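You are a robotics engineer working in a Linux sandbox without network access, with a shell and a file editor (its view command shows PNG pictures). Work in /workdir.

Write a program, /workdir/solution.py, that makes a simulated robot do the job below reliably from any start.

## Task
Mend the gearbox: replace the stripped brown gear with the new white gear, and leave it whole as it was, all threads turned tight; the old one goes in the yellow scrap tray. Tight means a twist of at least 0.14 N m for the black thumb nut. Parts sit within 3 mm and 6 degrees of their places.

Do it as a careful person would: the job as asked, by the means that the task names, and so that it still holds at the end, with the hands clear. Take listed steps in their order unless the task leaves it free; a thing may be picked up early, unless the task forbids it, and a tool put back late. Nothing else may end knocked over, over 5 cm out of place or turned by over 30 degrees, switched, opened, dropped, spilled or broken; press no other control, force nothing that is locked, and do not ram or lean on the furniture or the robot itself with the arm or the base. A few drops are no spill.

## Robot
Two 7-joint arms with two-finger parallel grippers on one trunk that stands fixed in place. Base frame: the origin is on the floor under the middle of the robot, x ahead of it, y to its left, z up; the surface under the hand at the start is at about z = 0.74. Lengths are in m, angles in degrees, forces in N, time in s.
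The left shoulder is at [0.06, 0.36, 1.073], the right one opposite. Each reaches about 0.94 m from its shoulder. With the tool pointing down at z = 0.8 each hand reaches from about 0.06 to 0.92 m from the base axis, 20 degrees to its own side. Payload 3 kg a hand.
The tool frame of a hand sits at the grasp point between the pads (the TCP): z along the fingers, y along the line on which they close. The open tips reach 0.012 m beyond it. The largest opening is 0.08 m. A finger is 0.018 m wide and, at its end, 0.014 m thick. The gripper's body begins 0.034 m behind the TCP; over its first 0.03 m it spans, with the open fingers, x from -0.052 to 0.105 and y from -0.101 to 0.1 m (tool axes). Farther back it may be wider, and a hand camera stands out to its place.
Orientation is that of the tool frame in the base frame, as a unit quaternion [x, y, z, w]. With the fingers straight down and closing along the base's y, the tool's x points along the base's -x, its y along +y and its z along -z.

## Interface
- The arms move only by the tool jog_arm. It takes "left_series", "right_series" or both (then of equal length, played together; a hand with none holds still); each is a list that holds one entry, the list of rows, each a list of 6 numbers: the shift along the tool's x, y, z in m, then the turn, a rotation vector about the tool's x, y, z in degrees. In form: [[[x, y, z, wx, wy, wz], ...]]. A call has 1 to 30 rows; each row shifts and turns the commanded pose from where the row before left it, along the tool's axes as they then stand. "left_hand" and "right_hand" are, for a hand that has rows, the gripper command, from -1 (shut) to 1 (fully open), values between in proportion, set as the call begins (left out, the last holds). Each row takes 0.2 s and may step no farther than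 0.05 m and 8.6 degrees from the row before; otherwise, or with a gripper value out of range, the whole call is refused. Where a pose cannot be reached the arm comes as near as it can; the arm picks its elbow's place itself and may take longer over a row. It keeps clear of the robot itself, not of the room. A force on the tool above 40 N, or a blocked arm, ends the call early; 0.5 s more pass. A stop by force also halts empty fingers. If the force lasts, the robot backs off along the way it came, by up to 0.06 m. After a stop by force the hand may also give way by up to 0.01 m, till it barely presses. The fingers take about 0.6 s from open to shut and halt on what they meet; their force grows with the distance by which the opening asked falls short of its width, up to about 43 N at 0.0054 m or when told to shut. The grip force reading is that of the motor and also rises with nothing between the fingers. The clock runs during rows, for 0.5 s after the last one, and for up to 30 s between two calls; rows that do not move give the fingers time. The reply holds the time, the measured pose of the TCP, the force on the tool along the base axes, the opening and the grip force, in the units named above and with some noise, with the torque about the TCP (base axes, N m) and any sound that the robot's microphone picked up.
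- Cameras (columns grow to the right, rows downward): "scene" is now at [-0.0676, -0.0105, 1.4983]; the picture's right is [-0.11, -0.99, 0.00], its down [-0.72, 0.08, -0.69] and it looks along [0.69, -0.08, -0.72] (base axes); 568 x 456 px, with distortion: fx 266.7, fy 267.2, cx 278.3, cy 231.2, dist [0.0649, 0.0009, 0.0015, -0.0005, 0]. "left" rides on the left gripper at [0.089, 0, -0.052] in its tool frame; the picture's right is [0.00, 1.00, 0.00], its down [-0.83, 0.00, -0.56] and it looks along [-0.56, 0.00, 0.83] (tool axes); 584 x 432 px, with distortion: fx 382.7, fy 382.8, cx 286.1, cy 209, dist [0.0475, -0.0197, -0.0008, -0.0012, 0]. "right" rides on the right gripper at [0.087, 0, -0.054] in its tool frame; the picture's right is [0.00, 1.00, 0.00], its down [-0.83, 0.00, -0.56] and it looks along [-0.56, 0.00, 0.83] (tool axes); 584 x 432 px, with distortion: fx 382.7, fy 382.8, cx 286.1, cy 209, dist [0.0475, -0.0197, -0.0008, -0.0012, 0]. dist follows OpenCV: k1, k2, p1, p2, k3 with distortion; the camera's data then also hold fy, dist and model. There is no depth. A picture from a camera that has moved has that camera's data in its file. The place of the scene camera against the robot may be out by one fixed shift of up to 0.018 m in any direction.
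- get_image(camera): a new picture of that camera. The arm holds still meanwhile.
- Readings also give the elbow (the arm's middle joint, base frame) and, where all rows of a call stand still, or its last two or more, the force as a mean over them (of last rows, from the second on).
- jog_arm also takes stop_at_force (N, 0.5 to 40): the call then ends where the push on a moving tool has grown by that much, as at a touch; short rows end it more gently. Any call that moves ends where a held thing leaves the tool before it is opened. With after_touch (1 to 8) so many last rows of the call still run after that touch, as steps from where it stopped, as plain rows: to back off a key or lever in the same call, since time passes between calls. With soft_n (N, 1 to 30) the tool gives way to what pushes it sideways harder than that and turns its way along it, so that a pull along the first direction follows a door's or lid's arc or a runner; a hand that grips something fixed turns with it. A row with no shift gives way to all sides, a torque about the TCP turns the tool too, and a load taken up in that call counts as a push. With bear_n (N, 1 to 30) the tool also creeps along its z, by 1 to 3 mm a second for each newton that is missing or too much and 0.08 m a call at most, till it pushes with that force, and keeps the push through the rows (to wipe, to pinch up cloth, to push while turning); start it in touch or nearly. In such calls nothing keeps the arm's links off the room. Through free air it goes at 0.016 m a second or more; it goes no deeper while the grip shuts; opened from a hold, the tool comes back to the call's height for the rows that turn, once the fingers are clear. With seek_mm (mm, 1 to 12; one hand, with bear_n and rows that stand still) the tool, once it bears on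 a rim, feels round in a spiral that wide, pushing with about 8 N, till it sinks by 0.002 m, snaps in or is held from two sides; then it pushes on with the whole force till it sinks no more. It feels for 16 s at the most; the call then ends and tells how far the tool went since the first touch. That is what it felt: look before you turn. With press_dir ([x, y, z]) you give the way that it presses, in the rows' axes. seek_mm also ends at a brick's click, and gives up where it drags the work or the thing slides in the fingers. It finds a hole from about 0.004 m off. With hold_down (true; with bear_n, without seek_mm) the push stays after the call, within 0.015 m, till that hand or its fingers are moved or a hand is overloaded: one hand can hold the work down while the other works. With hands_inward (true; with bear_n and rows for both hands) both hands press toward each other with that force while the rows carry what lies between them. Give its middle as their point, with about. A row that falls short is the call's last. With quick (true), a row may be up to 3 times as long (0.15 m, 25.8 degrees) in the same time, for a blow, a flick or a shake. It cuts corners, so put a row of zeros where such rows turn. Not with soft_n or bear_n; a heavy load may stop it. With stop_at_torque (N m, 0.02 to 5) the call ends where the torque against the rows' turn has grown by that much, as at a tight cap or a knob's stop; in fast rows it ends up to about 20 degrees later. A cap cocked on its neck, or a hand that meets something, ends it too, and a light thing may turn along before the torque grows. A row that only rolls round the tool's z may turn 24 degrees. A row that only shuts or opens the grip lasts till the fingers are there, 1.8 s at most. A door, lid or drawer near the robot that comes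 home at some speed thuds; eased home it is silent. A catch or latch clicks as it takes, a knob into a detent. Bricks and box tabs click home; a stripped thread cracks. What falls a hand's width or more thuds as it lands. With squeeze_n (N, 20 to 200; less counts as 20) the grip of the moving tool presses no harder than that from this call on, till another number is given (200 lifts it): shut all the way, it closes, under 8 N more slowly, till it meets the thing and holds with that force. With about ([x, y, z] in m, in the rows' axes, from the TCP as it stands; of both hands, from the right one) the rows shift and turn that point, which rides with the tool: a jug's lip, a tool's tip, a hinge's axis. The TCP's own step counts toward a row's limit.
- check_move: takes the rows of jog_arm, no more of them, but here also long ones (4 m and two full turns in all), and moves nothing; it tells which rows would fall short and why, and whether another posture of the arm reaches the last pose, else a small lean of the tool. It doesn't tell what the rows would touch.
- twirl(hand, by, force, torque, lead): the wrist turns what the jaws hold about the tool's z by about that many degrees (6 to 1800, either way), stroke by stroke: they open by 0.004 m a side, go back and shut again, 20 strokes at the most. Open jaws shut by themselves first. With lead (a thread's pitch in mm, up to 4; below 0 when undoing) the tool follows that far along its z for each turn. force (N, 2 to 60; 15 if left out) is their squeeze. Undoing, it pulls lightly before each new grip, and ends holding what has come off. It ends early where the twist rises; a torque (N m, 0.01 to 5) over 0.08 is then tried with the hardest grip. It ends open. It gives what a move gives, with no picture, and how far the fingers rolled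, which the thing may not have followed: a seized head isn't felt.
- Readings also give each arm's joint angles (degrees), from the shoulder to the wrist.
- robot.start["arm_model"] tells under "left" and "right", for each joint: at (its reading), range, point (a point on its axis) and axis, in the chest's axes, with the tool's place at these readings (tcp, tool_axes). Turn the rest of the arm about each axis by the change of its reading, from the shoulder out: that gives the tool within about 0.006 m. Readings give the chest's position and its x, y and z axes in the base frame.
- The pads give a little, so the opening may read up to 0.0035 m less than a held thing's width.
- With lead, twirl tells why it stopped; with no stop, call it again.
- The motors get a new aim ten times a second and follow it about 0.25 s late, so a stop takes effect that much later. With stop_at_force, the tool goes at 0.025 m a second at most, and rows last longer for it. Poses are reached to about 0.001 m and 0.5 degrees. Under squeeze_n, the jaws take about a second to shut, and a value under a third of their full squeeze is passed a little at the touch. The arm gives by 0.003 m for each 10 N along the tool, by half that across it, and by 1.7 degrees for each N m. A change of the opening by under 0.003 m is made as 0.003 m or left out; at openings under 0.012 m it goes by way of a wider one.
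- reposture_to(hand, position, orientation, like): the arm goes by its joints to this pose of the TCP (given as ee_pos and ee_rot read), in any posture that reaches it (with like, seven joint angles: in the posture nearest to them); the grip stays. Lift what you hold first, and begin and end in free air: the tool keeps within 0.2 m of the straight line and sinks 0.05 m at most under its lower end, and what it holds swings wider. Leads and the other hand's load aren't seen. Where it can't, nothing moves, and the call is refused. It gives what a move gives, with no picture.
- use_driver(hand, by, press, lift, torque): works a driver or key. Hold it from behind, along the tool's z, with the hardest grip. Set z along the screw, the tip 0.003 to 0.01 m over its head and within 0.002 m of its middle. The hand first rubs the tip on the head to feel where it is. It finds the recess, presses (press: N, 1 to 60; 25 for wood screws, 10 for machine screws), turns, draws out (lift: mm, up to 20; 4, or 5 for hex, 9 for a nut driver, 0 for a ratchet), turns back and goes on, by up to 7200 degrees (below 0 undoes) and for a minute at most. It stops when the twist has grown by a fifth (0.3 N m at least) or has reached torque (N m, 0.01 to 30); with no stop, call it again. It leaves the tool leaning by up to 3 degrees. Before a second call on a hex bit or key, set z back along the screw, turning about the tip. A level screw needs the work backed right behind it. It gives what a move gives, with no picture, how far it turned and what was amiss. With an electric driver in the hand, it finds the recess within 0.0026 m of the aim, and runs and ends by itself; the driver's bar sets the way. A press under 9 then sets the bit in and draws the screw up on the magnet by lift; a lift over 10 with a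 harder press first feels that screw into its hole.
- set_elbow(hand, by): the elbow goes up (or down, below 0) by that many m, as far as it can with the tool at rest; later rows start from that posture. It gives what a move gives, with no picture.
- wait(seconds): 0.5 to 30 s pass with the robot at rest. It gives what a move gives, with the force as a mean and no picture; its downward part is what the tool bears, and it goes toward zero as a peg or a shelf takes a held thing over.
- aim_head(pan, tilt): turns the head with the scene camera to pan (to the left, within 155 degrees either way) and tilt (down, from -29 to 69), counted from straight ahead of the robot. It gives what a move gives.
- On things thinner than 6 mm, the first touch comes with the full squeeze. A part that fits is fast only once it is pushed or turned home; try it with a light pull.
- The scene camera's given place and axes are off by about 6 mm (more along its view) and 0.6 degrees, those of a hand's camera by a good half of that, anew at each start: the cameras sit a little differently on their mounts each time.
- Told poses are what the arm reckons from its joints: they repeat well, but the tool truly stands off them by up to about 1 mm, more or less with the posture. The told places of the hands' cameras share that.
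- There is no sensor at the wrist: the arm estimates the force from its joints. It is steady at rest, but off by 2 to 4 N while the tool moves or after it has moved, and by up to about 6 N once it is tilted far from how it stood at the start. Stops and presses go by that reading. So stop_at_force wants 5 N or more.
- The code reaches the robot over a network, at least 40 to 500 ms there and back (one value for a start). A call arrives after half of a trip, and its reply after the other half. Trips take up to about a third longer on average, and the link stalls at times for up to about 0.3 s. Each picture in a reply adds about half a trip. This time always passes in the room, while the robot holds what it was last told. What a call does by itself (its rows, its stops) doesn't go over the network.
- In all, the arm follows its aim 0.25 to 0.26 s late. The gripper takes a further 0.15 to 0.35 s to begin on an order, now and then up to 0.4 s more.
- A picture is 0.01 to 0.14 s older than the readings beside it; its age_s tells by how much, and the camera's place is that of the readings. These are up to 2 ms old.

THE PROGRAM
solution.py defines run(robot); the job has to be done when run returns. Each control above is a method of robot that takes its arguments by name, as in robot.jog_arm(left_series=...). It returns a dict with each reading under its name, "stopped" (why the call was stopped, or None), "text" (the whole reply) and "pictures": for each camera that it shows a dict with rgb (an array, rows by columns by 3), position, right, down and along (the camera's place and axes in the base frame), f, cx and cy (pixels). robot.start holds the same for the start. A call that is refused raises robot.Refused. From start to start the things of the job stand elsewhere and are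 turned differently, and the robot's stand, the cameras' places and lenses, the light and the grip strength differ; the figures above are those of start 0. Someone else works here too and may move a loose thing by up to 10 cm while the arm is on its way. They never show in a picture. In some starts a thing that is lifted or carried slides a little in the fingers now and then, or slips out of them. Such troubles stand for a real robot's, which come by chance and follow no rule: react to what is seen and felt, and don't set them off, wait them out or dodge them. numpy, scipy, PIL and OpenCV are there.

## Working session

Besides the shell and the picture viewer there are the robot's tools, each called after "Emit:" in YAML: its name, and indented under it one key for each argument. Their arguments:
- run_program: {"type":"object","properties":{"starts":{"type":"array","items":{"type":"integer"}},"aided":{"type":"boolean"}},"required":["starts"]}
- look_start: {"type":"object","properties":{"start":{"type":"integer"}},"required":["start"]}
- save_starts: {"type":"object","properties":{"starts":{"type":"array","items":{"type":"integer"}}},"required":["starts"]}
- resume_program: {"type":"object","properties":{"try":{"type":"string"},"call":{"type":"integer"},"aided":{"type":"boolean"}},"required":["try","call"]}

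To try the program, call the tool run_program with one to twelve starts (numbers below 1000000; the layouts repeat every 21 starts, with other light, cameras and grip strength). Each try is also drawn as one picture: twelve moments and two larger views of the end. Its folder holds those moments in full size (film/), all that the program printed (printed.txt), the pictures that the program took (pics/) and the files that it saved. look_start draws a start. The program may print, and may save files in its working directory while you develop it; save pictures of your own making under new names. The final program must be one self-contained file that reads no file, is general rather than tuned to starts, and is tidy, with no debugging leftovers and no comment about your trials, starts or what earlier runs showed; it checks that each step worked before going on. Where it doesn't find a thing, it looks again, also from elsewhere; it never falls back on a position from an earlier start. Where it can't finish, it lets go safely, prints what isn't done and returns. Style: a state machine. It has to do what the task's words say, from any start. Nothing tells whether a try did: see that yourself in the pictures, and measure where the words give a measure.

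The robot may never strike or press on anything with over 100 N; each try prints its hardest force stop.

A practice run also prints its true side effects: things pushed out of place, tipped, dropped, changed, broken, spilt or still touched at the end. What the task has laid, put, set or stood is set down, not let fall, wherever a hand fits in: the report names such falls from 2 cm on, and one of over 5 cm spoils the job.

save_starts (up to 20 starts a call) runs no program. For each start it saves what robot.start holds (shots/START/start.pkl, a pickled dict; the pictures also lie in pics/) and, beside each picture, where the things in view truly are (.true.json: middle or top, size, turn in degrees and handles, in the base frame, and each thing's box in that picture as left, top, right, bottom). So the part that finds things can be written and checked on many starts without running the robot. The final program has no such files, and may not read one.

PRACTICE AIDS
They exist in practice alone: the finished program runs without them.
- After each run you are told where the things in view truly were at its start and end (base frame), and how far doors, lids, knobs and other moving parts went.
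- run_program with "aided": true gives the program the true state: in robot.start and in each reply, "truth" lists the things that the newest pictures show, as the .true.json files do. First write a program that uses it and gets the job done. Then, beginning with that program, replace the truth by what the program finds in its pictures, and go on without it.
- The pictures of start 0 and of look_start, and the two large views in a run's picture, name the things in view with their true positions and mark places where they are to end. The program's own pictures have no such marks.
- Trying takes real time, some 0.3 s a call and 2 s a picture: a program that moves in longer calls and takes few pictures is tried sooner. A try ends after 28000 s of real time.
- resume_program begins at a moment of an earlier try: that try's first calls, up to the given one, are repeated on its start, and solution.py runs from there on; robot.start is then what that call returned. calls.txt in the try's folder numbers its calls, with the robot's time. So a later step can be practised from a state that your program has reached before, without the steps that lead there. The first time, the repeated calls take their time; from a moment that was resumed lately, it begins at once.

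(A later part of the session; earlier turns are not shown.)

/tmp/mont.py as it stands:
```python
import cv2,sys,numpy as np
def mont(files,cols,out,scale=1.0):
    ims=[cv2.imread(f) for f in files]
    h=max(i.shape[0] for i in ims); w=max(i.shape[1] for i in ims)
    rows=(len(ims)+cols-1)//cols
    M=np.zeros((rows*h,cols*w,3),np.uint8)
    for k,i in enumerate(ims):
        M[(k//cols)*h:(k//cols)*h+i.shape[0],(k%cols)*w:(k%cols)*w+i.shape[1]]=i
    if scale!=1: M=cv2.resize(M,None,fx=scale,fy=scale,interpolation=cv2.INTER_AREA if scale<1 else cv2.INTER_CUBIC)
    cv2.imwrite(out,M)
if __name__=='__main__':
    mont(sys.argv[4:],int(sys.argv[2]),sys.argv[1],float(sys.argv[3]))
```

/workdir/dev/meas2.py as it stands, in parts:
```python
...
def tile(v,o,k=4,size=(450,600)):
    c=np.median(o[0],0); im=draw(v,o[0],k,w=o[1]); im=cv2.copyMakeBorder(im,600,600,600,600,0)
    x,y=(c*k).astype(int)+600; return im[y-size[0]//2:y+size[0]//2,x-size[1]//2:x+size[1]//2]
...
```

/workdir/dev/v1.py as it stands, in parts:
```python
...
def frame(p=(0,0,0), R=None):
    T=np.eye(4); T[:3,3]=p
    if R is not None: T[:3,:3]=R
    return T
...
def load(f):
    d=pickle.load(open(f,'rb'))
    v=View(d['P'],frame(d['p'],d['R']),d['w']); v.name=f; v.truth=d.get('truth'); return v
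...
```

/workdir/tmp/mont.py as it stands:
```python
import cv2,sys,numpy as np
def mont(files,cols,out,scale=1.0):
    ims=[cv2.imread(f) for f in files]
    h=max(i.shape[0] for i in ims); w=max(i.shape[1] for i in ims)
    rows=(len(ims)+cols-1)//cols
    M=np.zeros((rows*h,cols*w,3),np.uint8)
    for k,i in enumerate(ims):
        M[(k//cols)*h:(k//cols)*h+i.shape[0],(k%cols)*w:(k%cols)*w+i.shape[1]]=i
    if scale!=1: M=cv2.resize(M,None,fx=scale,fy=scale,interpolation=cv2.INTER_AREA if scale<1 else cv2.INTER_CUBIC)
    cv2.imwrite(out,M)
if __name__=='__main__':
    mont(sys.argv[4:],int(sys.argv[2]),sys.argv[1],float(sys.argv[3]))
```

View /workdir/start0/pics/000_scene.png

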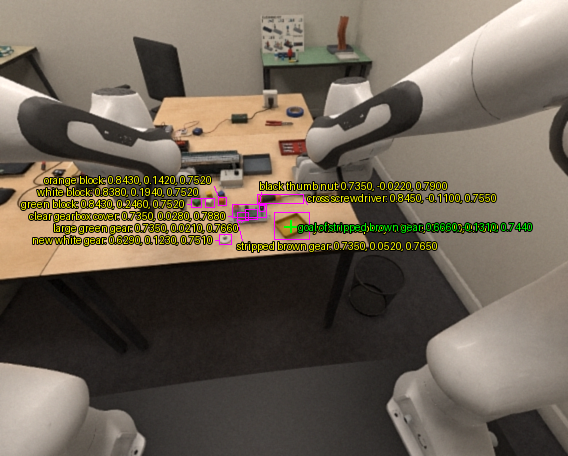

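```bash
cd /workdir && cat > dev/lay.py <<'E'
import json,glob,pickle,numpy as np
for s in range(21):
    T={}
    for f in glob.glob(f'shots/{s}/pics/*.true.json'):
        for t in json.load(open(f))['things']: T[t['name']]=t
    d=pickle.load(open(f'shots/{s}/start.pkl','rb'))
    g=np.array(T['large green gear']['centre'])
    rel=lambda n:(np.round((np.array(T[n]['centre'])-g)[:2]*1000).astype(int).tolist(),int(T[n]['yaw'])) if n in T else None
    others=[(n.split()[-1][:6],np.round((np.array(t['centre'])-g)[:2]*1000).astype(int).tolist()) for n,t in T.items() if 'centre' in t and not any(k in n for k in ('gear','nut','tray'))]
    others=[o for o in others if np.hypot(*o[1])<260]
    print(s,g[:2],T['large green gear']['yaw'],'W',rel('new white gear')[0],'T',rel('yellow scrap tray'),' '.join(f'{a}{b}'.replace(' ','') for a,b in others))
print({k:(type(v).__name__) for k,v in d.items()})
print(d['text'])
E
python3 dev/lay.py; ls shots/3/pics; python3 tmp/mont.py tmp/a.png 3 0.9 shots/3/pics/*scene.png shots/3/pics/*left.png shots/3/pics/*right.png shots/16/pics/*scene.png shots/16/pics/*left.png shots/16/pics/*right.png
```

```text
0 [0.735 0.021] -90.0 W [-106, 102] T ([-69, -152], -66) screwd[110,-131] block[103,173] block[108,225] block[108,121]
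1 [0.785 0.071] -90.0 W [-111, 16] T ([-32, -191], -60) 
2 [ 0.735 -0.029] -90.0 W [-24, 175] T ([-71, -135], -90) block[103,173] block[108,225] block[108,121] block[155,177] block[150,125]
3 [0.685 0.071] -90.0 W [-74, -49] T ([-45, -168], -80) block[103,173] block[108,121] block[108,225] screwd[110,-131] block[150,125] block[155,177]
4 [0.735 0.021] -90.0 W [-7, -155] T ([-109, 31], -131) block[108,225] block[103,173] block[108,121] block[155,177] block[150,125]
5 [0.685 0.071] -90.0 W [-108, -56] T ([-110, -167], -90) block[103,173] block[108,225] block[108,121] block[155,177] screwd[110,-131]
6 [ 0.685 -0.029] -90.0 W [-128, 111] T ([-110, -170], -84) block[103,173] block[108,225] block[108,121] block[155,177] block[150,125] screwd[110,-131]
7 [ 0.685 -0.079] -90.0 W [-42, 189] T ([-108, 25], -157) block[108,225] screwd[110,-131] block[103,173] block[108,121] block[155,177]
8 [0.685 0.021] -90.0 W [-81, 171] T ([-2, -178], 174) block[108,225] block[103,173] block[108,121] block[155,177] block[150,125] screwd[110,-131]
9 [ 0.735 -0.079] -90.0 W [-65, 146] T ([-80, -227], -64) 
10 [0.735 0.071] -90.0 W [-143, 130] T ([-25, -152], -123) screwd[110,-131]
11 [0.735 0.071] -90.0 W [-105, -37] T ([-104, -204], -95) block[103,173] block[108,121] block[108,225] block[150,125] block[155,177] screwd[110,-131]
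12 [0.785 0.021] -90.0 W [13, 139] T ([-52, -148], -60) screwd[110,-131]
13 [0.685 0.021] -90.0 W [-134, 46] T ([-24, -213], -74) block[103,173] block[108,225] block[108,121] block[155,177] block[150,125]
14 [ 0.735 -0.029] -90.0 W [-106, 206] T ([-113, -10], 71) block[108,225] block[103,173]
15 [0.785 0.121] -90.0 W [0, 243] T ([-121, 55], -21) 
16 [0.785 0.021] -90.0 W [-38, 104] T ([-15, -238], -121) 
17 [0.735 0.121] -90.0 W [-79, 131] T ([-85, -166], -113) block[108,225] block[103,173]
18 [ 0.735 -0.079] -90.0 W [-26, 217] T ([-76, -162], -66) block[108,225] block[103,173] screwd[110,-131] block[108,121]
19 [0.735 0.021] -90.0 W [-50, -150] T ([-25, 168], -79) screwd[110,-131] block[108,225] block[103,173] block[108,121]
20 [0.735 0.021] -90.0 W [25, 219] T ([-60, -189], -126) screwd[110,-131]
{'stopped': 'NoneType', 'text': 'str', 'time_s': 'float', 'left_ee_pos': 'list', 'left_ee_rot': 'list', 'left_wrist_force': 'list', 'left_torque': 'list', 'left_width': 'float', 'left_grip_force': 'float', 'left_joint angles': 'list', 'left_elbow': 'list', 'right_ee_pos': 'list', 'right_ee_rot': 'list', 'right_wrist_force': 'list', 'right_torque': 'list', 'right_width': 'float', 'right_grip_force': 'float', 'right_joint angles': 'list', 'right_elbow': 'list', 'chest position': 'list', 'chest axes': 'list', 'head pan, tilt': 'list', 'pictures': 'dict', 'arm_model': 'dict'}
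time_s: 0.0
left_ee_pos: [0.4679, 0.2147, 1.0248]
left_ee_rot: [0.0, 1.0, 0.0, 0.0]
left_wrist_force: [0.0, 0.0, 0.0]
left_torque: [0.0, 0.0, 0.0]
left_width: 0.08
left_grip_force: 0.0
left_joint angles: [11.4, -16.5, 8.1, 143.8, 2.9, 52.7, 17.4]
left_elbow: [0.046, 0.3508, 1.399]
right_ee_pos: [0.6076, -0.1678, 1.0544]
right_ee_rot: [0.0, 1.0, -0.001, 0.0]
right_wrist_force: [0.0, 0.0, 0.0]
right_torque: [0.0, 0.0, 0.0]
right_width: 0.08
right_grip_force: 0.1
right_joint angles: [14.6, 6.4, 4.9, 113.0, -0.8, 60.7, 19.8]
right_elbow: [0.1711, -0.324, 1.378]
chest position: [-0.0002, -0.0001, 1.0731]
chest axes: [[1.0, 0.0, 0.0], [0.0, 1.0, 0.0], [0.0, 0.0, 1.0]]
head pan, tilt: [4.5, 33.4]
000_left.json
000_left.png
000_left.true.json
000_right.json
000_right.png
000_right.true.json
000_scene.json
000_scene.png
000_scene.true.json
```

View /workdir/tmp/a.png

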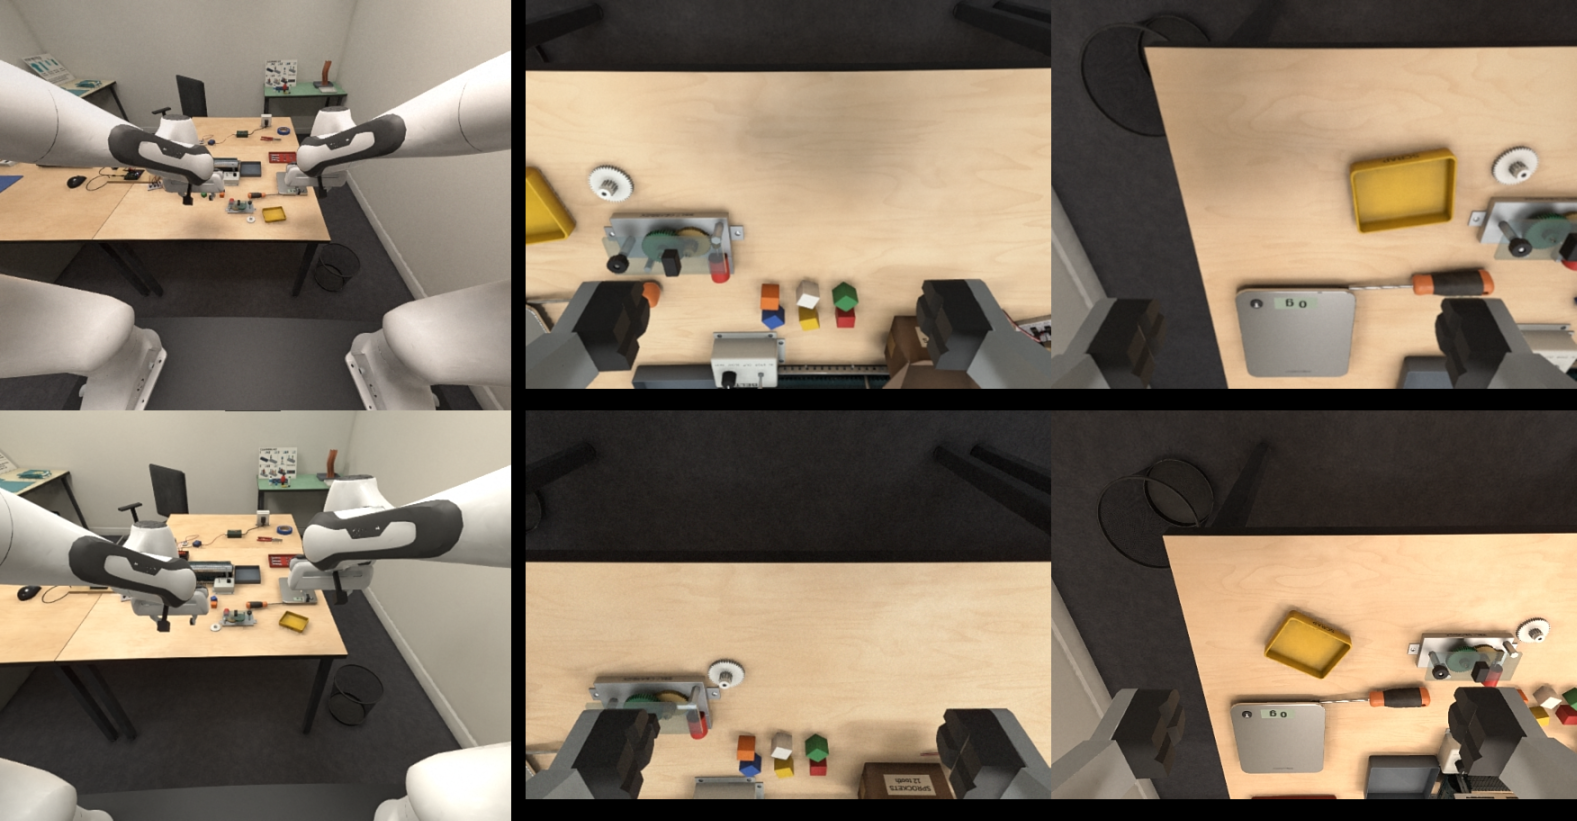

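```bash
cd /workdir && python3 - <<'E'
import pickle,json,glob,numpy as np
d=pickle.load(open('shots/0/start.pkl','rb'))
for s in ('left','right'):
    m=d['arm_model'][s]
    print(s,{k:v for k,v in m.items() if k!='joints'})
    for j in m.get('joints',[]): print('  ',j)
print(list(d['arm_model'].keys()))
print({k:(v if k!='rgb' else v.shape) for k,v in d['pictures']['left'].items()})
zs=set()
for s in range(40):
    for f in glob.glob(f'shots/{s}/pics/*.true.json'):
        for t in json.load(open(f))['things']:
            if t['name']=='new white gear': zs.add(tuple(t['foot_top_z']))
print(zs)
E
tail -22 runs/009_start0/printed.txt | cut -c1-330; grep -n "twirl" -A1 runs/005_start0/printed.txt | cut -c1-400 | head -20
```

```text
left {'at': [9.67, -8.84, 5.09, 138.54, 1.01, 50.25, 13.99], 'range': [[-164.0, 164.0], [-99.0, 99.0], [-164.0, 164.0], [6.0, 174.0], [-164.0, 164.0], [-33.0, 179.0], [-209.0, 119.0]], 'point': [[0.06, 0.36, 0.0], [0.06, 0.36, 0.0], [0.0121, 0.3682, 0.3122], [0.091, 0.3473, 0.3249], [0.4282, 0.2614, 0.1428], [0.4282, 0.2614, 0.1428], [0.5136, 0.24, 0.0359]], 'axis': [[0.0, 0.0, -1.0], [0.168, 0.9858, 0.0], [0.1515, -0.0258, -0.9881], [0.2538, 0.9672, 0.0136], [-0.746, 0.1867, 0.6392], [0.2429, 0.9701, 0.0001], [-0.0002, -0.0001, 1.0]], 'slides': [False, False, False, False, False, False, False], 'tcp': [0.5136, 0.24, -0.0641], 'tool_axes': [[-1.0, 0.0012, -0.0002], [0.0012, 1.0, 0.0001], [0.0002, 0.0001, -1.0]]}
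right {'at': [11.81, -3.86, 4.93, 132.95, 0.43, 50.9, 16.45], 'range': [[-164.0, 164.0], [-99.0, 99.0], [-164.0, 164.0], [6.0, 174.0], [-164.0, 164.0], [-33.0, 179.0], [-209.0, 119.0]], 'point': [[0.06, -0.36, 0.0], [0.06, -0.36, 0.0], [0.0392, -0.3644, 0.3153], [0.118, -0.3406, 0.3208], [0.4535, -0.2409, 0.1426], [0.4535, -0.2409, 0.1426], [0.5379, -0.2159, 0.0356]], 'axis': [[0.0, 0.0, 1.0], [-0.2047, 0.9788, 0.0], [-0.0659, -0.0138, 0.9977], [-0.2879, 0.9577, -0.0058], [0.7442, 0.2199, -0.6307], [-0.2834, 0.959, 0.0], [-0.0001, 0.0, -1.0]], 'slides': [False, False, False, False, False, False, False], 'tcp': [0.5379, -0.2159, -0.0644], 'tool_axes': [[-1.0, -0.0002, 0.0001], [-0.0002, 1.0, 0.0], [-0.0001, 0.0, -1.0]]}
['left', 'right']
{'position': array([0.4251, 0.2399, 1.0614]), 'right': array([6.e-04, 1.e+00, 3.e-04]), 'down': array([ 8.269e-01, -6.000e-04,  5.623e-01]), 'along': array([ 5.623e-01, -1.000e-04, -8.269e-01]), 'f': 382.7, 'cx': 286.1, 'cy': 209.0, 'fy': 382.8, 'dist': array([ 0.0475, -0.0197, -0.0008, -0.0012,  0.    ]), 'model': 'radial', 'age_s': 0.108, 'rgb': (432, 584, 3)}
{(0.74, 0.763)}
cover shut: t=407.4 p=[0.7009 0.2387 0.7607] rv=[ 0.11 -0.11  0.  ] f=[ 0.3 -0.1  1.9] tq=[ 0.07 -0.03  0.12] w=0.0144 gf=24.0 stop=None []
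   TRUTH clear gearbox cover [0.734, 0.028, 0.81] -90.0 0 [0.799, 0.821]
cover touch: t=416.5 p=[0.7356 0.0359 0.7989] rv=[-0.23  0.11 -0.34] f=[0.7 0.1 1.9] tq=[0.32 0.13 0.1 ] w=0.0144 gf=23.9 stop=stopped in row 15 (left hand): the force on the tool changed by as much as was asked; the commanded pose now l []
   TRUTH clear gearbox cover [0.735, 0.028, 0.789] -90.0 0 [0.778, 0.799]
   TRUTH clear gearbox cover [0.735, 0.028, 0.788] -90.0 0 [0.778, 0.799]
nut shut: t=428.2 p=[ 0.6508 -0.0202  0.7539] rv=[0.34 0.11 0.11] f=[-0.2  0.3  0.6] tq=[0.16 0.04 0.13] w=0.0205 gf=25.0 stop=None []
   TRUTH black thumb nut [0.734, -0.021, 0.813] -90.0 1 [0.806, 0.82]
nut touch: t=435.8 p=[ 0.7357 -0.0227  0.8032] rv=[-0.23 -0.23  0.  ] f=[ 1.3 -0.3  1.1] tq=[0.04 0.1  0.06] w=0.0205 gf=25.0 stop=stopped in row 10 (left hand): the force on the tool changed by as much as was asked; the commanded pose now l []
   TRUTH black thumb nut [0.735, -0.022, 0.796] -91.0 0 [0.789, 0.803]
twirl: t=455.9 p=[ 0.7348 -0.0225  0.8024] rv=[ -0.18   0.54 179.43] f=[ 0.1 -0.6  0. ] tq=[ 0.26 -0.06 -0.04] w=0.0324 gf=0.1 stop=None ['fingers rolled: 360.0', 'strokes: 3']
   TRUTH black thumb nut [0.735, -0.022, 0.795] -91.0 0 [0.788, 0.802]
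twirl: t=518.9 p=[ 0.7349 -0.0225  0.7998] rv=[  0.29   0.14 128.56] f=[0.1 0.1 0.1] tq=[0.12 0.04 0.26] w=0.0324 gf=0.2 stop=None ['fingers rolled: 950.0', 'strokes: 6']
   TRUTH black thumb nut [0.735, -0.022, 0.792] 39.0 0 [0.785, 0.799]
twirl: t=570.4 p=[ 0.7348 -0.0224  0.7978] rv=[  0.29  -0.71 128.56] f=[-0.4  0.8  0.7] tq=[ 0.13  0.04 -0.01] w=0.032 gf=0.0 stop=None ['fingers rolled: 720.0', 'strokes: 5']
   TRUTH black thumb nut [0.735, -0.022, 0.79] 39.0 0 [0.783, 0.797]
twirl: t=597.1 p=[ 0.7351 -0.0224  0.7977] rv=[   0.32    0.97 -159.26] f=[ 0.8 -0.2  1.2] tq=[0.22 0.28 0.04] w=0.0324 gf=0.0 stop=the twist at the wrist rose to the torque asked for ['fingers rolled: 149.0', 'strokes: 3']
   TRUTH black thumb nut [0.735, -0.022, 0.79] -111.0 0 [0.783, 0.797]
   TRUTH new white gear [0.67, 0.062, 0.751] 83.0 0 [0.74, 0.763]
   TRUTH large green gear [0.63, 0.038, 0.752] -90.0 0 [0.74, 0.763]
   TRUTH clear gearbox cover [0.735, 0.028, 0.788] -90.0 0 [0.778, 0.799]
   TRUTH black thumb nut [0.735, -0.022, 0.79] -111.0 0 [0.783, 0.797]
   TRUTH stripped brown gear [0.666, -0.129, 0.755] -91.0 0 [0.744, 0.766]
15:twirl: t=84.0 p=[ 0.7348 -0.0227  0.7992] rv=[ 0.57 -0.46  0.46] f=[ 0.2 -0.5  0.4] tq=[ 0.27 -0.01  0.02] w=0.0324 gf=0.1 stop=None ['fingers rolled: -720.0', 'strokes: 5']
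16-   TRUTH black thumb nut [0.735, -0.022, 0.792] -90.0 0 [0.785, 0.799]
--
41:twirl: t=144.9 p=[ 0.7346 -0.0226  0.801 ] rv=[ 1.6  -0.46  0.8 ] f=[0.1 1.2 0.3] tq=[-0.1  -0.03  0.03] w=0.0324 gf=0.0 stop=None ['fingers rolled: -720.0', 'strokes: 5']
42-   TRUTH black thumb nut [0.735, -0.022, 0.794] -89.0 0 [0.787, 0.801]
43:twirl: t=203.6 p=[ 0.7353 -0.0228  0.8087] rv=[ 1.95 -0.8   1.26] f=[0.  0.2 0.8] tq=[ 0.02  0.   -0.21] w=0.0202 gf=27.6 stop=it has come off its thread and is still held ['fingers rolled: -720.0', 'strokes: 5', 'stopped: it has come off its thread and is still held']
44-   TRUTH black thumb nut [0.735, -0.022, 0.801] -89.0 0 [0.793, 0.808]
```

```bash
cd /workdir && head -48 runs/009_start0/printed.txt | cut -c1-200 | grep -v "white block"; echo; cut -c1-150 runs/010_start0/printed.txt | grep -v TRUTH
```

```text
green shut: t=309.2 p=[0.7336 0.0211 0.7819] rv=[  0.     0.12 -59.49] f=[-5.4  1.4  1. ] tq=[0.11 0.15 0.06] w=0.0144 gf=23.9 stop=None []
green 2 touch: t=316.3 p=[0.7356 0.0192 0.7794] rv=[  0.12   0.24 -58.31] f=[-1.9  1.5  0.6] tq=[ 0.01 -0.24 -0.22] w=0.005 gf=26.4 stop=stopped in row 8 (left hand): the held thing left the tool; the
   TRUTH new white gear [0.67, 0.062, 0.754] 78.0 7 [0.739, 0.769]
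   TRUTH large green gear [0.63, 0.038, 0.752] -90.0 0 [0.74, 0.763]
   TRUTH green block [0.843, 0.246, 0.752] -39.0 0 [0.74, 0.765]
green 4 touch: t=321.3 p=[0.7356 0.0192 0.7796] rv=[  0.24   0.36 -57.74] f=[-0.8  1.3  0.5] tq=[ 0.11 -0.21 -0.22] w=0.005 gf=25.8 stop=stopped in row 4 (left hand): the force on the tool changed by 
   TRUTH new white gear [0.67, 0.062, 0.751] 83.0 0 [0.74, 0.763]
   TRUTH large green gear [0.63, 0.038, 0.752] -90.0 0 [0.74, 0.763]
   TRUTH green block [0.843, 0.246, 0.752] -39.0 0 [0.74, 0.765]
green 5.5 touch: t=326.2 p=[0.7353 0.0201 0.7805] rv=[  0.24   0.36 -56.97] f=[-0.8  1.2  0. ] tq=[-0.03 -0.33 -0.11] w=0.005 gf=26.4 stop=stopped in row 4 (left hand): the force on the tool changed b
   TRUTH new white gear [0.67, 0.062, 0.751] 83.0 0 [0.74, 0.763]
   TRUTH large green gear [0.63, 0.038, 0.752] -90.0 0 [0.74, 0.763]
   TRUTH green block [0.843, 0.246, 0.752] -39.0 0 [0.74, 0.765]
white shut: t=343.1 p=[0.7349 0.0518 0.7786] rv=[  0.     0.12 -60.  ] f=[ 0.8 -0.3  0.3] tq=[-0.16  0.    0.2 ] w=0.005 gf=26.4 stop=None []
white 2 touch: t=348.1 p=[0.7345 0.0522 0.7793] rv=[  0.24   0.48 -58.57] f=[-0.2  0.1  0. ] tq=[ 0.02 -0.22  0.06] w=0.005 gf=26.0 stop=stopped in row 4 (left hand): the force on the tool changed by 
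   TRUTH new white gear [0.67, 0.062, 0.751] 83.0 0 [0.74, 0.763]
white 4 touch: t=353.0 p=[0.7344 0.0525 0.7802] rv=[  0.12   0.24 -57.9 ] f=[-0.8  1.7  2.1] tq=[-0.13 -0.07  0.02] w=0.005 gf=26.1 stop=stopped in row 4 (left hand): the force on the tool changed by 
   TRUTH new white gear [0.67, 0.062, 0.751] 83.0 0 [0.74, 0.763]
white turn: t=355.9 p=[0.7345 0.0526 0.7802] rv=[  0.12   0.24 -66.59] f=[-0.9  1.4  5.7] tq=[0.21 0.13 0.07] w=0.005 gf=25.9 stop=None []
   TRUTH new white gear [0.67, 0.062, 0.751] 83.0 0 [0.74, 0.763]
white 6 touch: t=361.3 p=[0.7342 0.0525 0.7808] rv=[  0.24   0.36 -54.62] f=[-1.6  0.6  2.2] tq=[ 0.34  0.02 -0.03] w=0.005 gf=26.0 stop=stopped in row 5 (left hand): the force on the tool changed by 
   TRUTH new white gear [0.67, 0.062, 0.751] 83.0 0 [0.74, 0.763]
white turn: t=364.1 p=[0.7343 0.0528 0.7807] rv=[  0.12   0.24 -63.76] f=[1.4 0.9 5.1] tq=[0.23 0.01 0.05] w=0.005 gf=26.2 stop=None []
   TRUTH new white gear [0.67, 0.062, 0.751] 83.0 0 [0.74, 0.763]
white 12 touch: t=369.5 p=[0.7336 0.0529 0.7818] rv=[  0.24   0.83 -48.16] f=[ 1.2 -0.1  1.1] tq=[ 0.14 -0.11 -0.05] w=0.005 gf=26.2 stop=stopped in row 4 (left hand): the force on the tool changed by
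   TRUTH new white gear [0.67, 0.062, 0.751] 83.0 0 [0.74, 0.763]
white turn: t=372.4 p=[0.7338 0.0532 0.7818] rv=[  0.24   0.72 -56.82] f=[0.8 0.3 4.8] tq=[ 0.21 -0.18  0.  ] w=0.005 gf=25.9 stop=None []
   TRUTH new white gear [0.67, 0.062, 0.751] 83.0 0 [0.74, 0.763]
green touch: t=391.2 p=[0.7349 0.0205 0.7945] rv=[ -0.12   0.24 -60.  ] f=[-0.9 -0.6  1.4] tq=[ 0.37 -0.1   0.01] w=0.0 gf=0.2 stop=stopped in row 14 (left hand): the force on the tool changed by as m
   TRUTH new white gear [0.67, 0.062, 0.751] 83.0 0 [0.74, 0.763]
   TRUTH large green gear [0.63, 0.038, 0.752] -90.0 0 [0.74, 0.763]
   TRUTH green block [0.843, 0.246, 0.752] -39.0 0 [0.74, 0.765]
green turn: t=394.0 p=[0.7357 0.0208 0.7946] rv=[  0.    -0.12 -68.9 ] f=[-2.3 -1.6  6.4] tq=[ 0.29  0.02 -0.06] w=0.0 gf=0.1 stop=None []
   TRUTH new white gear [0.67, 0.062, 0.751] 83.0 0 [0.74, 0.763]
   TRUTH large green gear [0.63, 0.038, 0.752] -90.0 0 [0.74, 0.763]
   TRUTH green block [0.843, 0.246, 0.752] -39.0 0 [0.74, 0.765]

green shut: t=345.1 p=[0.7351 0.0208 0.782 ] rv=[ -0.12  -0.36 -59.9 ] f=[ 0.4 -2.5  0.5] tq=[0.04 0.19 0.04] w=0.0133 gf=26.9 stop=None []
green 2 touch: t=351.1 p=[0.735  0.0206 0.7821] rv=[  0.12   0.   -58.  ] f=[-0.7 -1.5  0.6] tq=[ 0.21 -0.1   0.17] w=0.0133 gf=26.7 stop=stopped in r
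green 5.5 touch: t=357.0 p=[0.735  0.0207 0.7822] rv=[ -0.12   0.   -54.51] f=[-0.5 -4.1 -1.2] tq=[0.12 0.12 0.01] w=0.0133 gf=26.4 stop=stopped in ro
white shut: t=375.4 p=[0.7354 0.0513 0.7785] rv=[  0.     0.   -60.26] f=[0.  0.7 0.6] tq=[ 0.05  0.02 -0.03] w=0.0122 gf=24.4 stop=None []
white 2 touch: t=381.1 p=[0.7352 0.0513 0.7783] rv=[  0.     0.   -58.15] f=[ 0.  -0.4  2.4] tq=[ 0.12 -0.01  0.18] w=0.0122 gf=24.4 stop=stopped in r
white 4 touch: t=386.9 p=[0.735  0.0513 0.7782] rv=[ -0.12   0.   -55.95] f=[ 0.  -4.1  1.7] tq=[0.16 0.08 0.06] w=0.0122 gf=24.1 stop=stopped in row 
white 6 touch: t=392.8 p=[0.735  0.0515 0.7783] rv=[  0.24  -0.12 -54.1 ] f=[ 1.3 -2.9  1.4] tq=[ 0.14 -0.03  0.1 ] w=0.0122 gf=23.8 stop=stopped in r
white 12 touch: t=398.7 p=[0.7353 0.0515 0.7784] rv=[  0.12   0.35 -47.9 ] f=[ 1.4 -4.2  1.2] tq=[ 0.27  0.23 -0.05] w=0.0122 gf=23.7 stop=stopped in 
green touch: t=418.1 p=[0.7348 0.0208 0.7819] rv=[  0.    -0.12 -59.9 ] f=[0.1 0.1 0.4] tq=[0.16 0.05 0.08] w=0.0133 gf=27.5 stop=stopped in row 20 (l
```

```bash
mkdir -p /workdir/src && cd /workdir && cat > src/1_geometry.py <<'E'
"""Mend the gearbox: swap the stripped brown gear for the new white one and close the box again.

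The hand cameras find each part by its colours and then measure it by fitting its outline.
A state machine takes the box apart, scraps the old gear and builds the box up again; every
step looks before it acts and checks its outcome, and a step that fails is begun anew.

Poses are 4 x 4 matrices in the base frame, lengths are in m and angles in degrees.
"""
from collections import Counter, namedtuple
from enum import Enum, auto
from functools import cached_property
from itertools import product

import cv2
import numpy as np
from scipy.spatial import ConvexHull
from scipy.spatial.transform import Rotation

MM = 0.001
TABLE = 0.74


# ---------------------------------------------------------------------------- poses

def shift(x=0.0, y=0.0, z=0.0):
    pose = np.eye(4)
    pose[:3, 3] = x, y, z
    return pose


def turn(x=0.0, y=0.0, z=0.0):
    pose = np.eye(4)
    pose[:3, :3] = cv2.Rodrigues(np.radians([x, y, z]))[0]
    return pose


def nudge(step):
    """The pose for a small step given as three shifts in mm and three turns in degrees."""
    return shift(*np.multiply(step[:3], MM)) @ turn(*step[3:])


def inverse(pose):
    return np.linalg.inv(pose)


def apply(pose, points):
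    return np.asarray(points) @ pose[:3, :3].T + pose[:3, 3]


def raised(pose, height):
    return shift(z=height) @ pose


def rotation_vector(pose):
    return Rotation.from_matrix(pose[:3, :3]).as_rotvec(degrees=True)


def heading(pose):
    """How far the y axis of a pose is turned about the vertical."""
    return np.degrees(np.arctan2(-pose[0, 1], pose[1, 1]))


def tilt(pose):
    return np.degrees(np.arccos(np.clip(pose[2, 2], -1, 1)))


def wrap(angle, period=360.0):
    return (angle + period / 2) % period - period / 2


def apart(first, second):
    """The level distance between two poses."""
    return np.linalg.norm(first[:2, 3] - second[:2, 3])


def upright(pose, z):
    return shift(pose[0, 3], pose[1, 3], z) @ turn(z=heading(pose))


# ---------------------------------------------------------------------------- shapes, drawn in mm

def ring(radius, z, count=24, at=(0, 0)):
    angles = np.arange(count) * 2 * np.pi / count
    return np.c_[at[0] + radius * np.cos(angles), at[1] + radius * np.sin(angles), np.full(count, z)]


def rectangle(x0, x1, y0, y1, z):
    return np.array([[x0, y0, z], [x1, y0, z], [x1, y1, z], [x0, y1, z]], float)


def mesh(xs, ys, z):
    return np.array([[x, y, z] for x, y in product(xs, ys)], float)


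def prism(top, bottom):
    return np.vstack([top, np.c_[top[:, :2], np.full(len(top), bottom)]])


def trace(corners, counts=1, closed=True):
    """Points along the sides of a polygon; each row holds a point and the direction there."""
    corners = np.asarray(corners, float)
    sides = list(zip(corners, np.roll(corners, -1, axis=0)))[:None if closed else -1]
    return np.array([np.r_[a + (b - a) * (k + 0.5) / count, (b - a) / np.linalg.norm(b - a)]
                     for (a, b), count in zip(sides, np.resize(counts, len(sides)))
                     for k in range(count)])


def circle(radius, z, count=32, at=(0, 0)):
    return trace(ring(radius / np.cos(np.pi / count), z, count, at))


def toothed(count, tip, root, z):
    angles = (np.arange(count)[:, None] + [-0.35, -0.18, 0.18, 0.35]).ravel() * 2 * np.pi / count
    radii = np.tile([root, tip, tip, root], count)
    return trace(np.c_[radii * np.cos(angles), radii * np.sin(angles), np.full(len(angles), z)])


class Solid:
    """A convex body that can hide things."""

    def __init__(self, corners):
        self.corners = np.asarray(corners) * MM
        self.planes = np.unique(ConvexHull(self.corners).equations.round(7), axis=0)

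    def hides(self, points, eye):
        near = points @ self.planes[:, :3].T + self.planes[:, 3] + 0.3 * MM
        far = eye @ self.planes[:, :3].T + self.planes[:, 3] + 0.3 * MM
        share = near / np.where(near == far, 1e-12, near - far)
        enters = np.where((near > 0) & (far <= 0), share, 0).max(axis=1)
        leaves = np.where((near <= 0) & (far > 0), share, 1).min(axis=1)
        return (enters < leaves) & ~((near > 0) & (far > 0)).any(axis=1)


class Shape:
    """The looks of a thing, about the middle of its foot.

    lines are its sharp edges and rods its round bodies (two ends and a radius), of which the
    flanks show. solids are opaque, panes clear. patches name the colour that level sets of points
    have (weight above 0) or lack (below 0). It looks the same after a turn by period.
    """

    def __init__(self, lines, solids, patches, rods=(), panes=(), period=360.0, is_round=False):
        self.lines = np.vstack(lines) * [MM, MM, MM, 1, 1, 1]
        self.rods = [(np.multiply(a, MM), np.multiply(b, MM), radius * MM) for a, b, radius in rods]
        self.solids = [Solid(corners) for corners in solids]
        self.bodies = self.solids + [Solid(corners) for corners in panes]
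        self.patches = [(colour, weight, points * MM) for colour, weight, points in patches]
        self.period, self.is_round = period, is_round

    def outline(self, eye):
        rows = [self.lines]
        for a, b, radius in self.rods:
            length = np.linalg.norm(b - a)
            axis = (b - a) / length
            towards = eye - a - axis * ((eye - a) @ axis)
            lead = radius / np.linalg.norm(towards)
            towards /= np.linalg.norm(towards)
            count = max(3, int(length / (2 * MM)))
            spine = a + (np.arange(count)[:, None] + 0.5) / count * (b - a)
            for side in (-1, 1):
                out = lead * towards + side * np.sqrt(1 - lead ** 2) * np.cross(axis, towards)
                rows.append(np.c_[spine + radius * out, np.tile(axis, (count, 1))])
        return np.vstack(rows)


STUD_Y, SHAFT_Y = -43.0, 31.0


def gearbox_shape():
    """The fixed parts; the origin lies on the table under the green gear's shaft."""
    plate = rectangle(-31.3, 31.3, -60, 74.1, 12)
    tabs = [[[-10.7, y0, 3], [-10.7, y1, 3], [10.7, y1, 3], [10.7, y0, 3]] for y0, y1 in ((-60, -77), (74.1, 90.7))]
    posts = [ring(4.57, 38, 6, (25, -21)), ring(5.55, 38, 6, (-21, 65))]
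    motor = [[x, 59 + y, 18 + z] for x in (27, 60) for y, z, _ in ring(11.7, 0, 16)]
    return Shape(
        lines=[trace(plate, [20, 40])] + [trace(tab, 8, False) for tab in tabs] + [trace(top, 3) for top in posts],
        rods=[((29, 59, 18), (58, 59, 18), 11.85), ((0, STUD_Y, 39), (0, STUD_Y, 52), 2.95)]
        + [((0, y, 16), (0, y, 39), 2.45) for y in (0, SHAFT_Y)],
        solids=[prism(plate, 0), motor, prism(ring(6, 38, 6, (0, STUD_Y)), 12), prism(ring(2.9, 54, 12, (0, STUD_Y)), 12)]
        + [prism(top, 12) for top in posts] + [prism(np.array(tab), 0) for tab in tabs]
        + [prism(ring(2.4, 43, 12, (0, y)), 12) for y in (0, SHAFT_Y)],
        patches=[("red", 1, mesh((42, 48, 54), (54, 59, 64), 27)),
                 ("green", 1, ring(17, 29, 16)),
                 ("black", 0.5, mesh((-9, 0, 9), (13, 18), 59)),
                 ("black", 0.5, ring(7, 57, 8, (0, STUD_Y))),
                 ("wood", -1, mesh((-26, 26), np.arange(-54, 70, 12), 12)),
                 ("wood", 0.5, mesh((-48,), np.arange(-54, 70, 12), 0))])


def green_shape():
    return Shape(
        lines=[toothed(48, 24.9, 22.9, 15), circle(7, 23), circle(7, 0)],
        rods=[((0, 0, 16), (0, 0, 22), 7)],
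        solids=[prism(ring(23.2, 15), 9), prism(ring(7, 23), 0)],
        patches=[("green", 2, ring(16, 15, 16)), ("green", -1, ring(33, 15, 24))],
        period=360 / 48, is_round=True)


def small_gear_shape(colour):
    return Shape(
        lines=[toothed(44, 23.0, 20.9, 6.3), circle(6.5, 22.6), circle(2.57, 22.6, 16)],
        rods=[((0, 0, 17.5), (0, 0, 22), 6.5)],
        solids=[prism(ring(21.2, 6.3), 0), prism(ring(7.8, 16.5), 6), prism(ring(6.5, 22.6), 6)],
        patches=[(colour, 2, ring(16, 6.3, 16)), (colour, -1, ring(31, 6.3, 24))],
        period=360 / 44, is_round=True)


def cover_shape():
    pane, handle = rectangle(-28, 28, -57.2, 72, 5.2), rectangle(-14, 14, 8.2, 22.6, 21)
    return Shape(
        lines=[trace(pane, [12, 24]), trace(pane * [1, 1, 0], [12, 24]), trace(handle, [14, 8]),
               trace(handle - [0, 0, 15.8], [14, 8])]
        + [trace([corner - [0, 0, 2], corner - [0, 0, 14]], 6, False) for corner in handle],
        solids=[prism(handle, 5.2)], panes=[prism(pane, 0)],
        patches=[("black", 2, mesh((-10, -5, 0, 5, 10), (12.5, 18.5), 20)),
                 ("black", -1, mesh((-24, -12, 0, 12, 24), (-8, 39), 5))])


def nut_shape():
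    return Shape(
        lines=[circle(10.6, 13.8, 40), circle(10.6, 6, 40), circle(3.2, 13.8, 16), circle(6.3, 0, 24)],
        rods=[((0, 0, 6.5), (0, 0, 13.3), 10.85)],
        solids=[prism(ring(10.6, 13.8), 6), prism(ring(6.3, 6), 0)],
        patches=[("black", 2, ring(7, 12, 12)), ("black", -1, ring(23, 7, 24))],
        period=0.0, is_round=True)


def tray_shape():
    rim = rectangle(-55, 55, -45, 45, 22)
    return Shape(
        lines=[trace(rim, [22, 18])], solids=[], panes=[prism(rim, 0)],
        patches=[("yellow", 2, trace(rectangle(-49, 49, -39, 39, 18), [8, 6])[:, :3]),
                 ("yellow", -1, trace(rectangle(-64, 64, -54, 54, 14), [8, 6])[:, :3])],
        period=180.0)


SHAPES = {"gearbox": gearbox_shape(), "green gear": green_shape(), "brown gear": small_gear_shape("brown"),
          "white gear": small_gear_shape("white"), "cover": cover_shape(), "nut": nut_shape(), "tray": tray_shape()}

SEATS = {"green gear": shift(z=14 * MM), "brown gear": shift(y=SHAFT_Y * MM, z=14 * MM),
         "white gear": shift(y=SHAFT_Y * MM, z=14 * MM), "cover": shift(z=38 * MM),
         "nut": shift(y=STUD_Y * MM, z=43.2 * MM)}


def finger_solids(opening):
    """The two fingers in the tool frame."""
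    profile = [(-1, 13), (15, 13), (-1, -10), (28, -12), (10, -40), (45, -40)]
    return [Solid([[x, side * (opening / 2 / MM + y), z] for x in (-10, 10) for y, z in profile]) for side in (-1, 1)]

E
cat > dev/data1.py <<'E'
import pickle, time
np.set_printoptions(suppress=True, linewidth=200)
DOWN=turn(y=180)
class H:
    def __init__(s,robot,side):
        s.robot,s.side=robot,side; s.sh=np.array([0.06,0.36 if side=='left' else -0.36,1.073]); s.read(robot.start)
    def read(s,r):
        s.r=r; s.pose=shift(*r[s.side+'_ee_pos']); s.pose[:3,:3]=Rotation.from_quat(r[s.side+'_ee_rot']).as_matrix(); s.w=r[s.side+'_width']; return r
    def rows(s,goals,pace):
        rows=[]; at=s.pose
        for g in goals:
            rv=rotation_vector(inverse(at)@g); d=g[:3,3]-at[:3,3]
            n=max(1,int(np.ceil(max(np.linalg.norm(d)/pace,np.linalg.norm(rv)/8))))
            for k in range(n):
                rows.append([float(v) for v in np.r_[(at@turn(*rv*k/n))[:3,:3].T@d/n,rv/n]])
            at=g
        return rows
    def jog(s,rows,opening=None,**kw):
        if opening is not None: kw[s.side+'_hand']=opening/0.04-1
        return s.read(s.robot.jog_arm(**{s.side+'_series':[rows]},**kw))
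    def move(s,*goals,opening=None,pace=0.045,still=1,**kw):
        rows=s.rows(goals,pace)+[[0.0]*6]*still
        for i in range(0,len(rows),30):
            r=s.jog(rows[i:i+30],opening,**kw)
            if r['stopped'] or 'out of reach' in r['text']: print('   !!',r['time_s'],str(r['stopped'])[:90],'out of reach' in r['text']); break
        s.err=np.round((s.pose[:3,3]-goals[-1][:3,3])*1000,1)
    def pic(s,tag):
        r=s.robot.get_image(camera=s.side); P=r['pictures'][s.side]
        pickle.dump(dict(P=P,p=s.pose[:3,3],R=s.pose[:3,:3],w=s.w,side=s.side,truth=r.get('truth')),open(f'v_{s.side}_{tag}.pkl','wb'))
        return {t['name']:t for t in r.get('truth',[])}
    def margin(s,T):
        d=T[:2,3]-s.sh[:2]; W=T[:3,3]-0.2069*T[:3,2]; W[:2]-=0.088*d/np.linalg.norm(d)
        return 0.7194-np.linalg.norm(W-s.sh)
    def az(s,T): d=T[:2,3]-s.sh[:2]; return np.degrees(np.arctan2(d[1],d[0]))
def run(robot):
    T={t['name']:t for t in robot.start['truth']}
    box=shift(*T['large green gear']['centre'][:2],TABLE); W=T['new white gear']
    hands=[H(robot,'left'),H(robot,'right')]
    white=shift(*W['centre'][:2],TABLE)
    hands.sort(key=lambda h:h.margin(white@DOWN))
    rest=lambda h: shift(0.42,np.sign(h.sh[1])*0.46,1.05)@DOWN
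    hands[1].move(rest(hands[1]))
    for h in hands:
        for i,(yaw,lean) in enumerate([(-60,0),(0,22),(60,0)]):
            g=box@shift(0,0.007,0.035)@turn(z=h.az(box)+yaw)@DOWN@turn(y=-lean)@shift(z=-0.09)
            while h.margin(g)<0.02:
                d=h.sh[:2]-g[:2,3]; g=shift(*0.005*d/np.linalg.norm(d))@g
            h.move(g); T=h.pic(f'cal{i}'); print(h.side,i,h.r['time_s'],h.err,h.r[h.side+'_joint angles'])
        if h is hands[0]: h.move(raised(h.pose,0.06),rest(h))
    say=lambda tag,T: print(tag,h.r['time_s'],'tcp',h.pose[:3,3],h.err,'w',h.w,h.r[h.side+'_grip_force'],[ (T[n]['centre'],T[n]['yaw'],T[n]['tilt']) for n in T if n=='new white gear'],[T[n]['centre'] for n in T if 'tray' in n])
    say('start',{'new white gear':W})
    for k in range(2):
        g=white@turn(z=h.az(white))@shift(z=0.024)@DOWN
        h.move(raised(g,0.07),opening=0.03); T=h.pic(f'white{k}'); say('above',T)
        if 'new white gear' not in T: return
        w2=shift(*T['new white gear']['centre'][:2],TABLE)
        if apart(w2,white)>0.003:
            white=w2; g=white@turn(z=h.az(white))@shift(z=0.024)@DOWN; h.move(raised(g,0.07)); say('moved',h.pic(f'moved{k}'))
        h.move(g,pace=0.02); h.jog([[0.0]*6]*4,0.0)
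        h.move(raised(g,0.065),pace=0.02); say('lifted',h.pic(f'lift{k}'))
        h.move(box@shift(0,0.031,0.089)@turn(z=h.az(white))@DOWN@shift(x=0.02),pace=0.03); say('carried',h.pic(f'carry{k}'))
        h.move(raised(g,0.065),raised(g,0.008),pace=0.03); h.move(raised(g,-0.004),pace=0.002,still=0,stop_at_force=6)
        h.jog([[0.0]*6]*4,0.03); h.move(raised(g,0.07)); T=h.pic(f'put{k}'); say('put',T)
        if 'new white gear' not in T: return
        white=shift(*T['new white gear']['centre'][:2],TABLE)
E
cat src/1_geometry.py dev/data1.py > solution.py && python3 -c "import solution"
```

```text
(no output)
```

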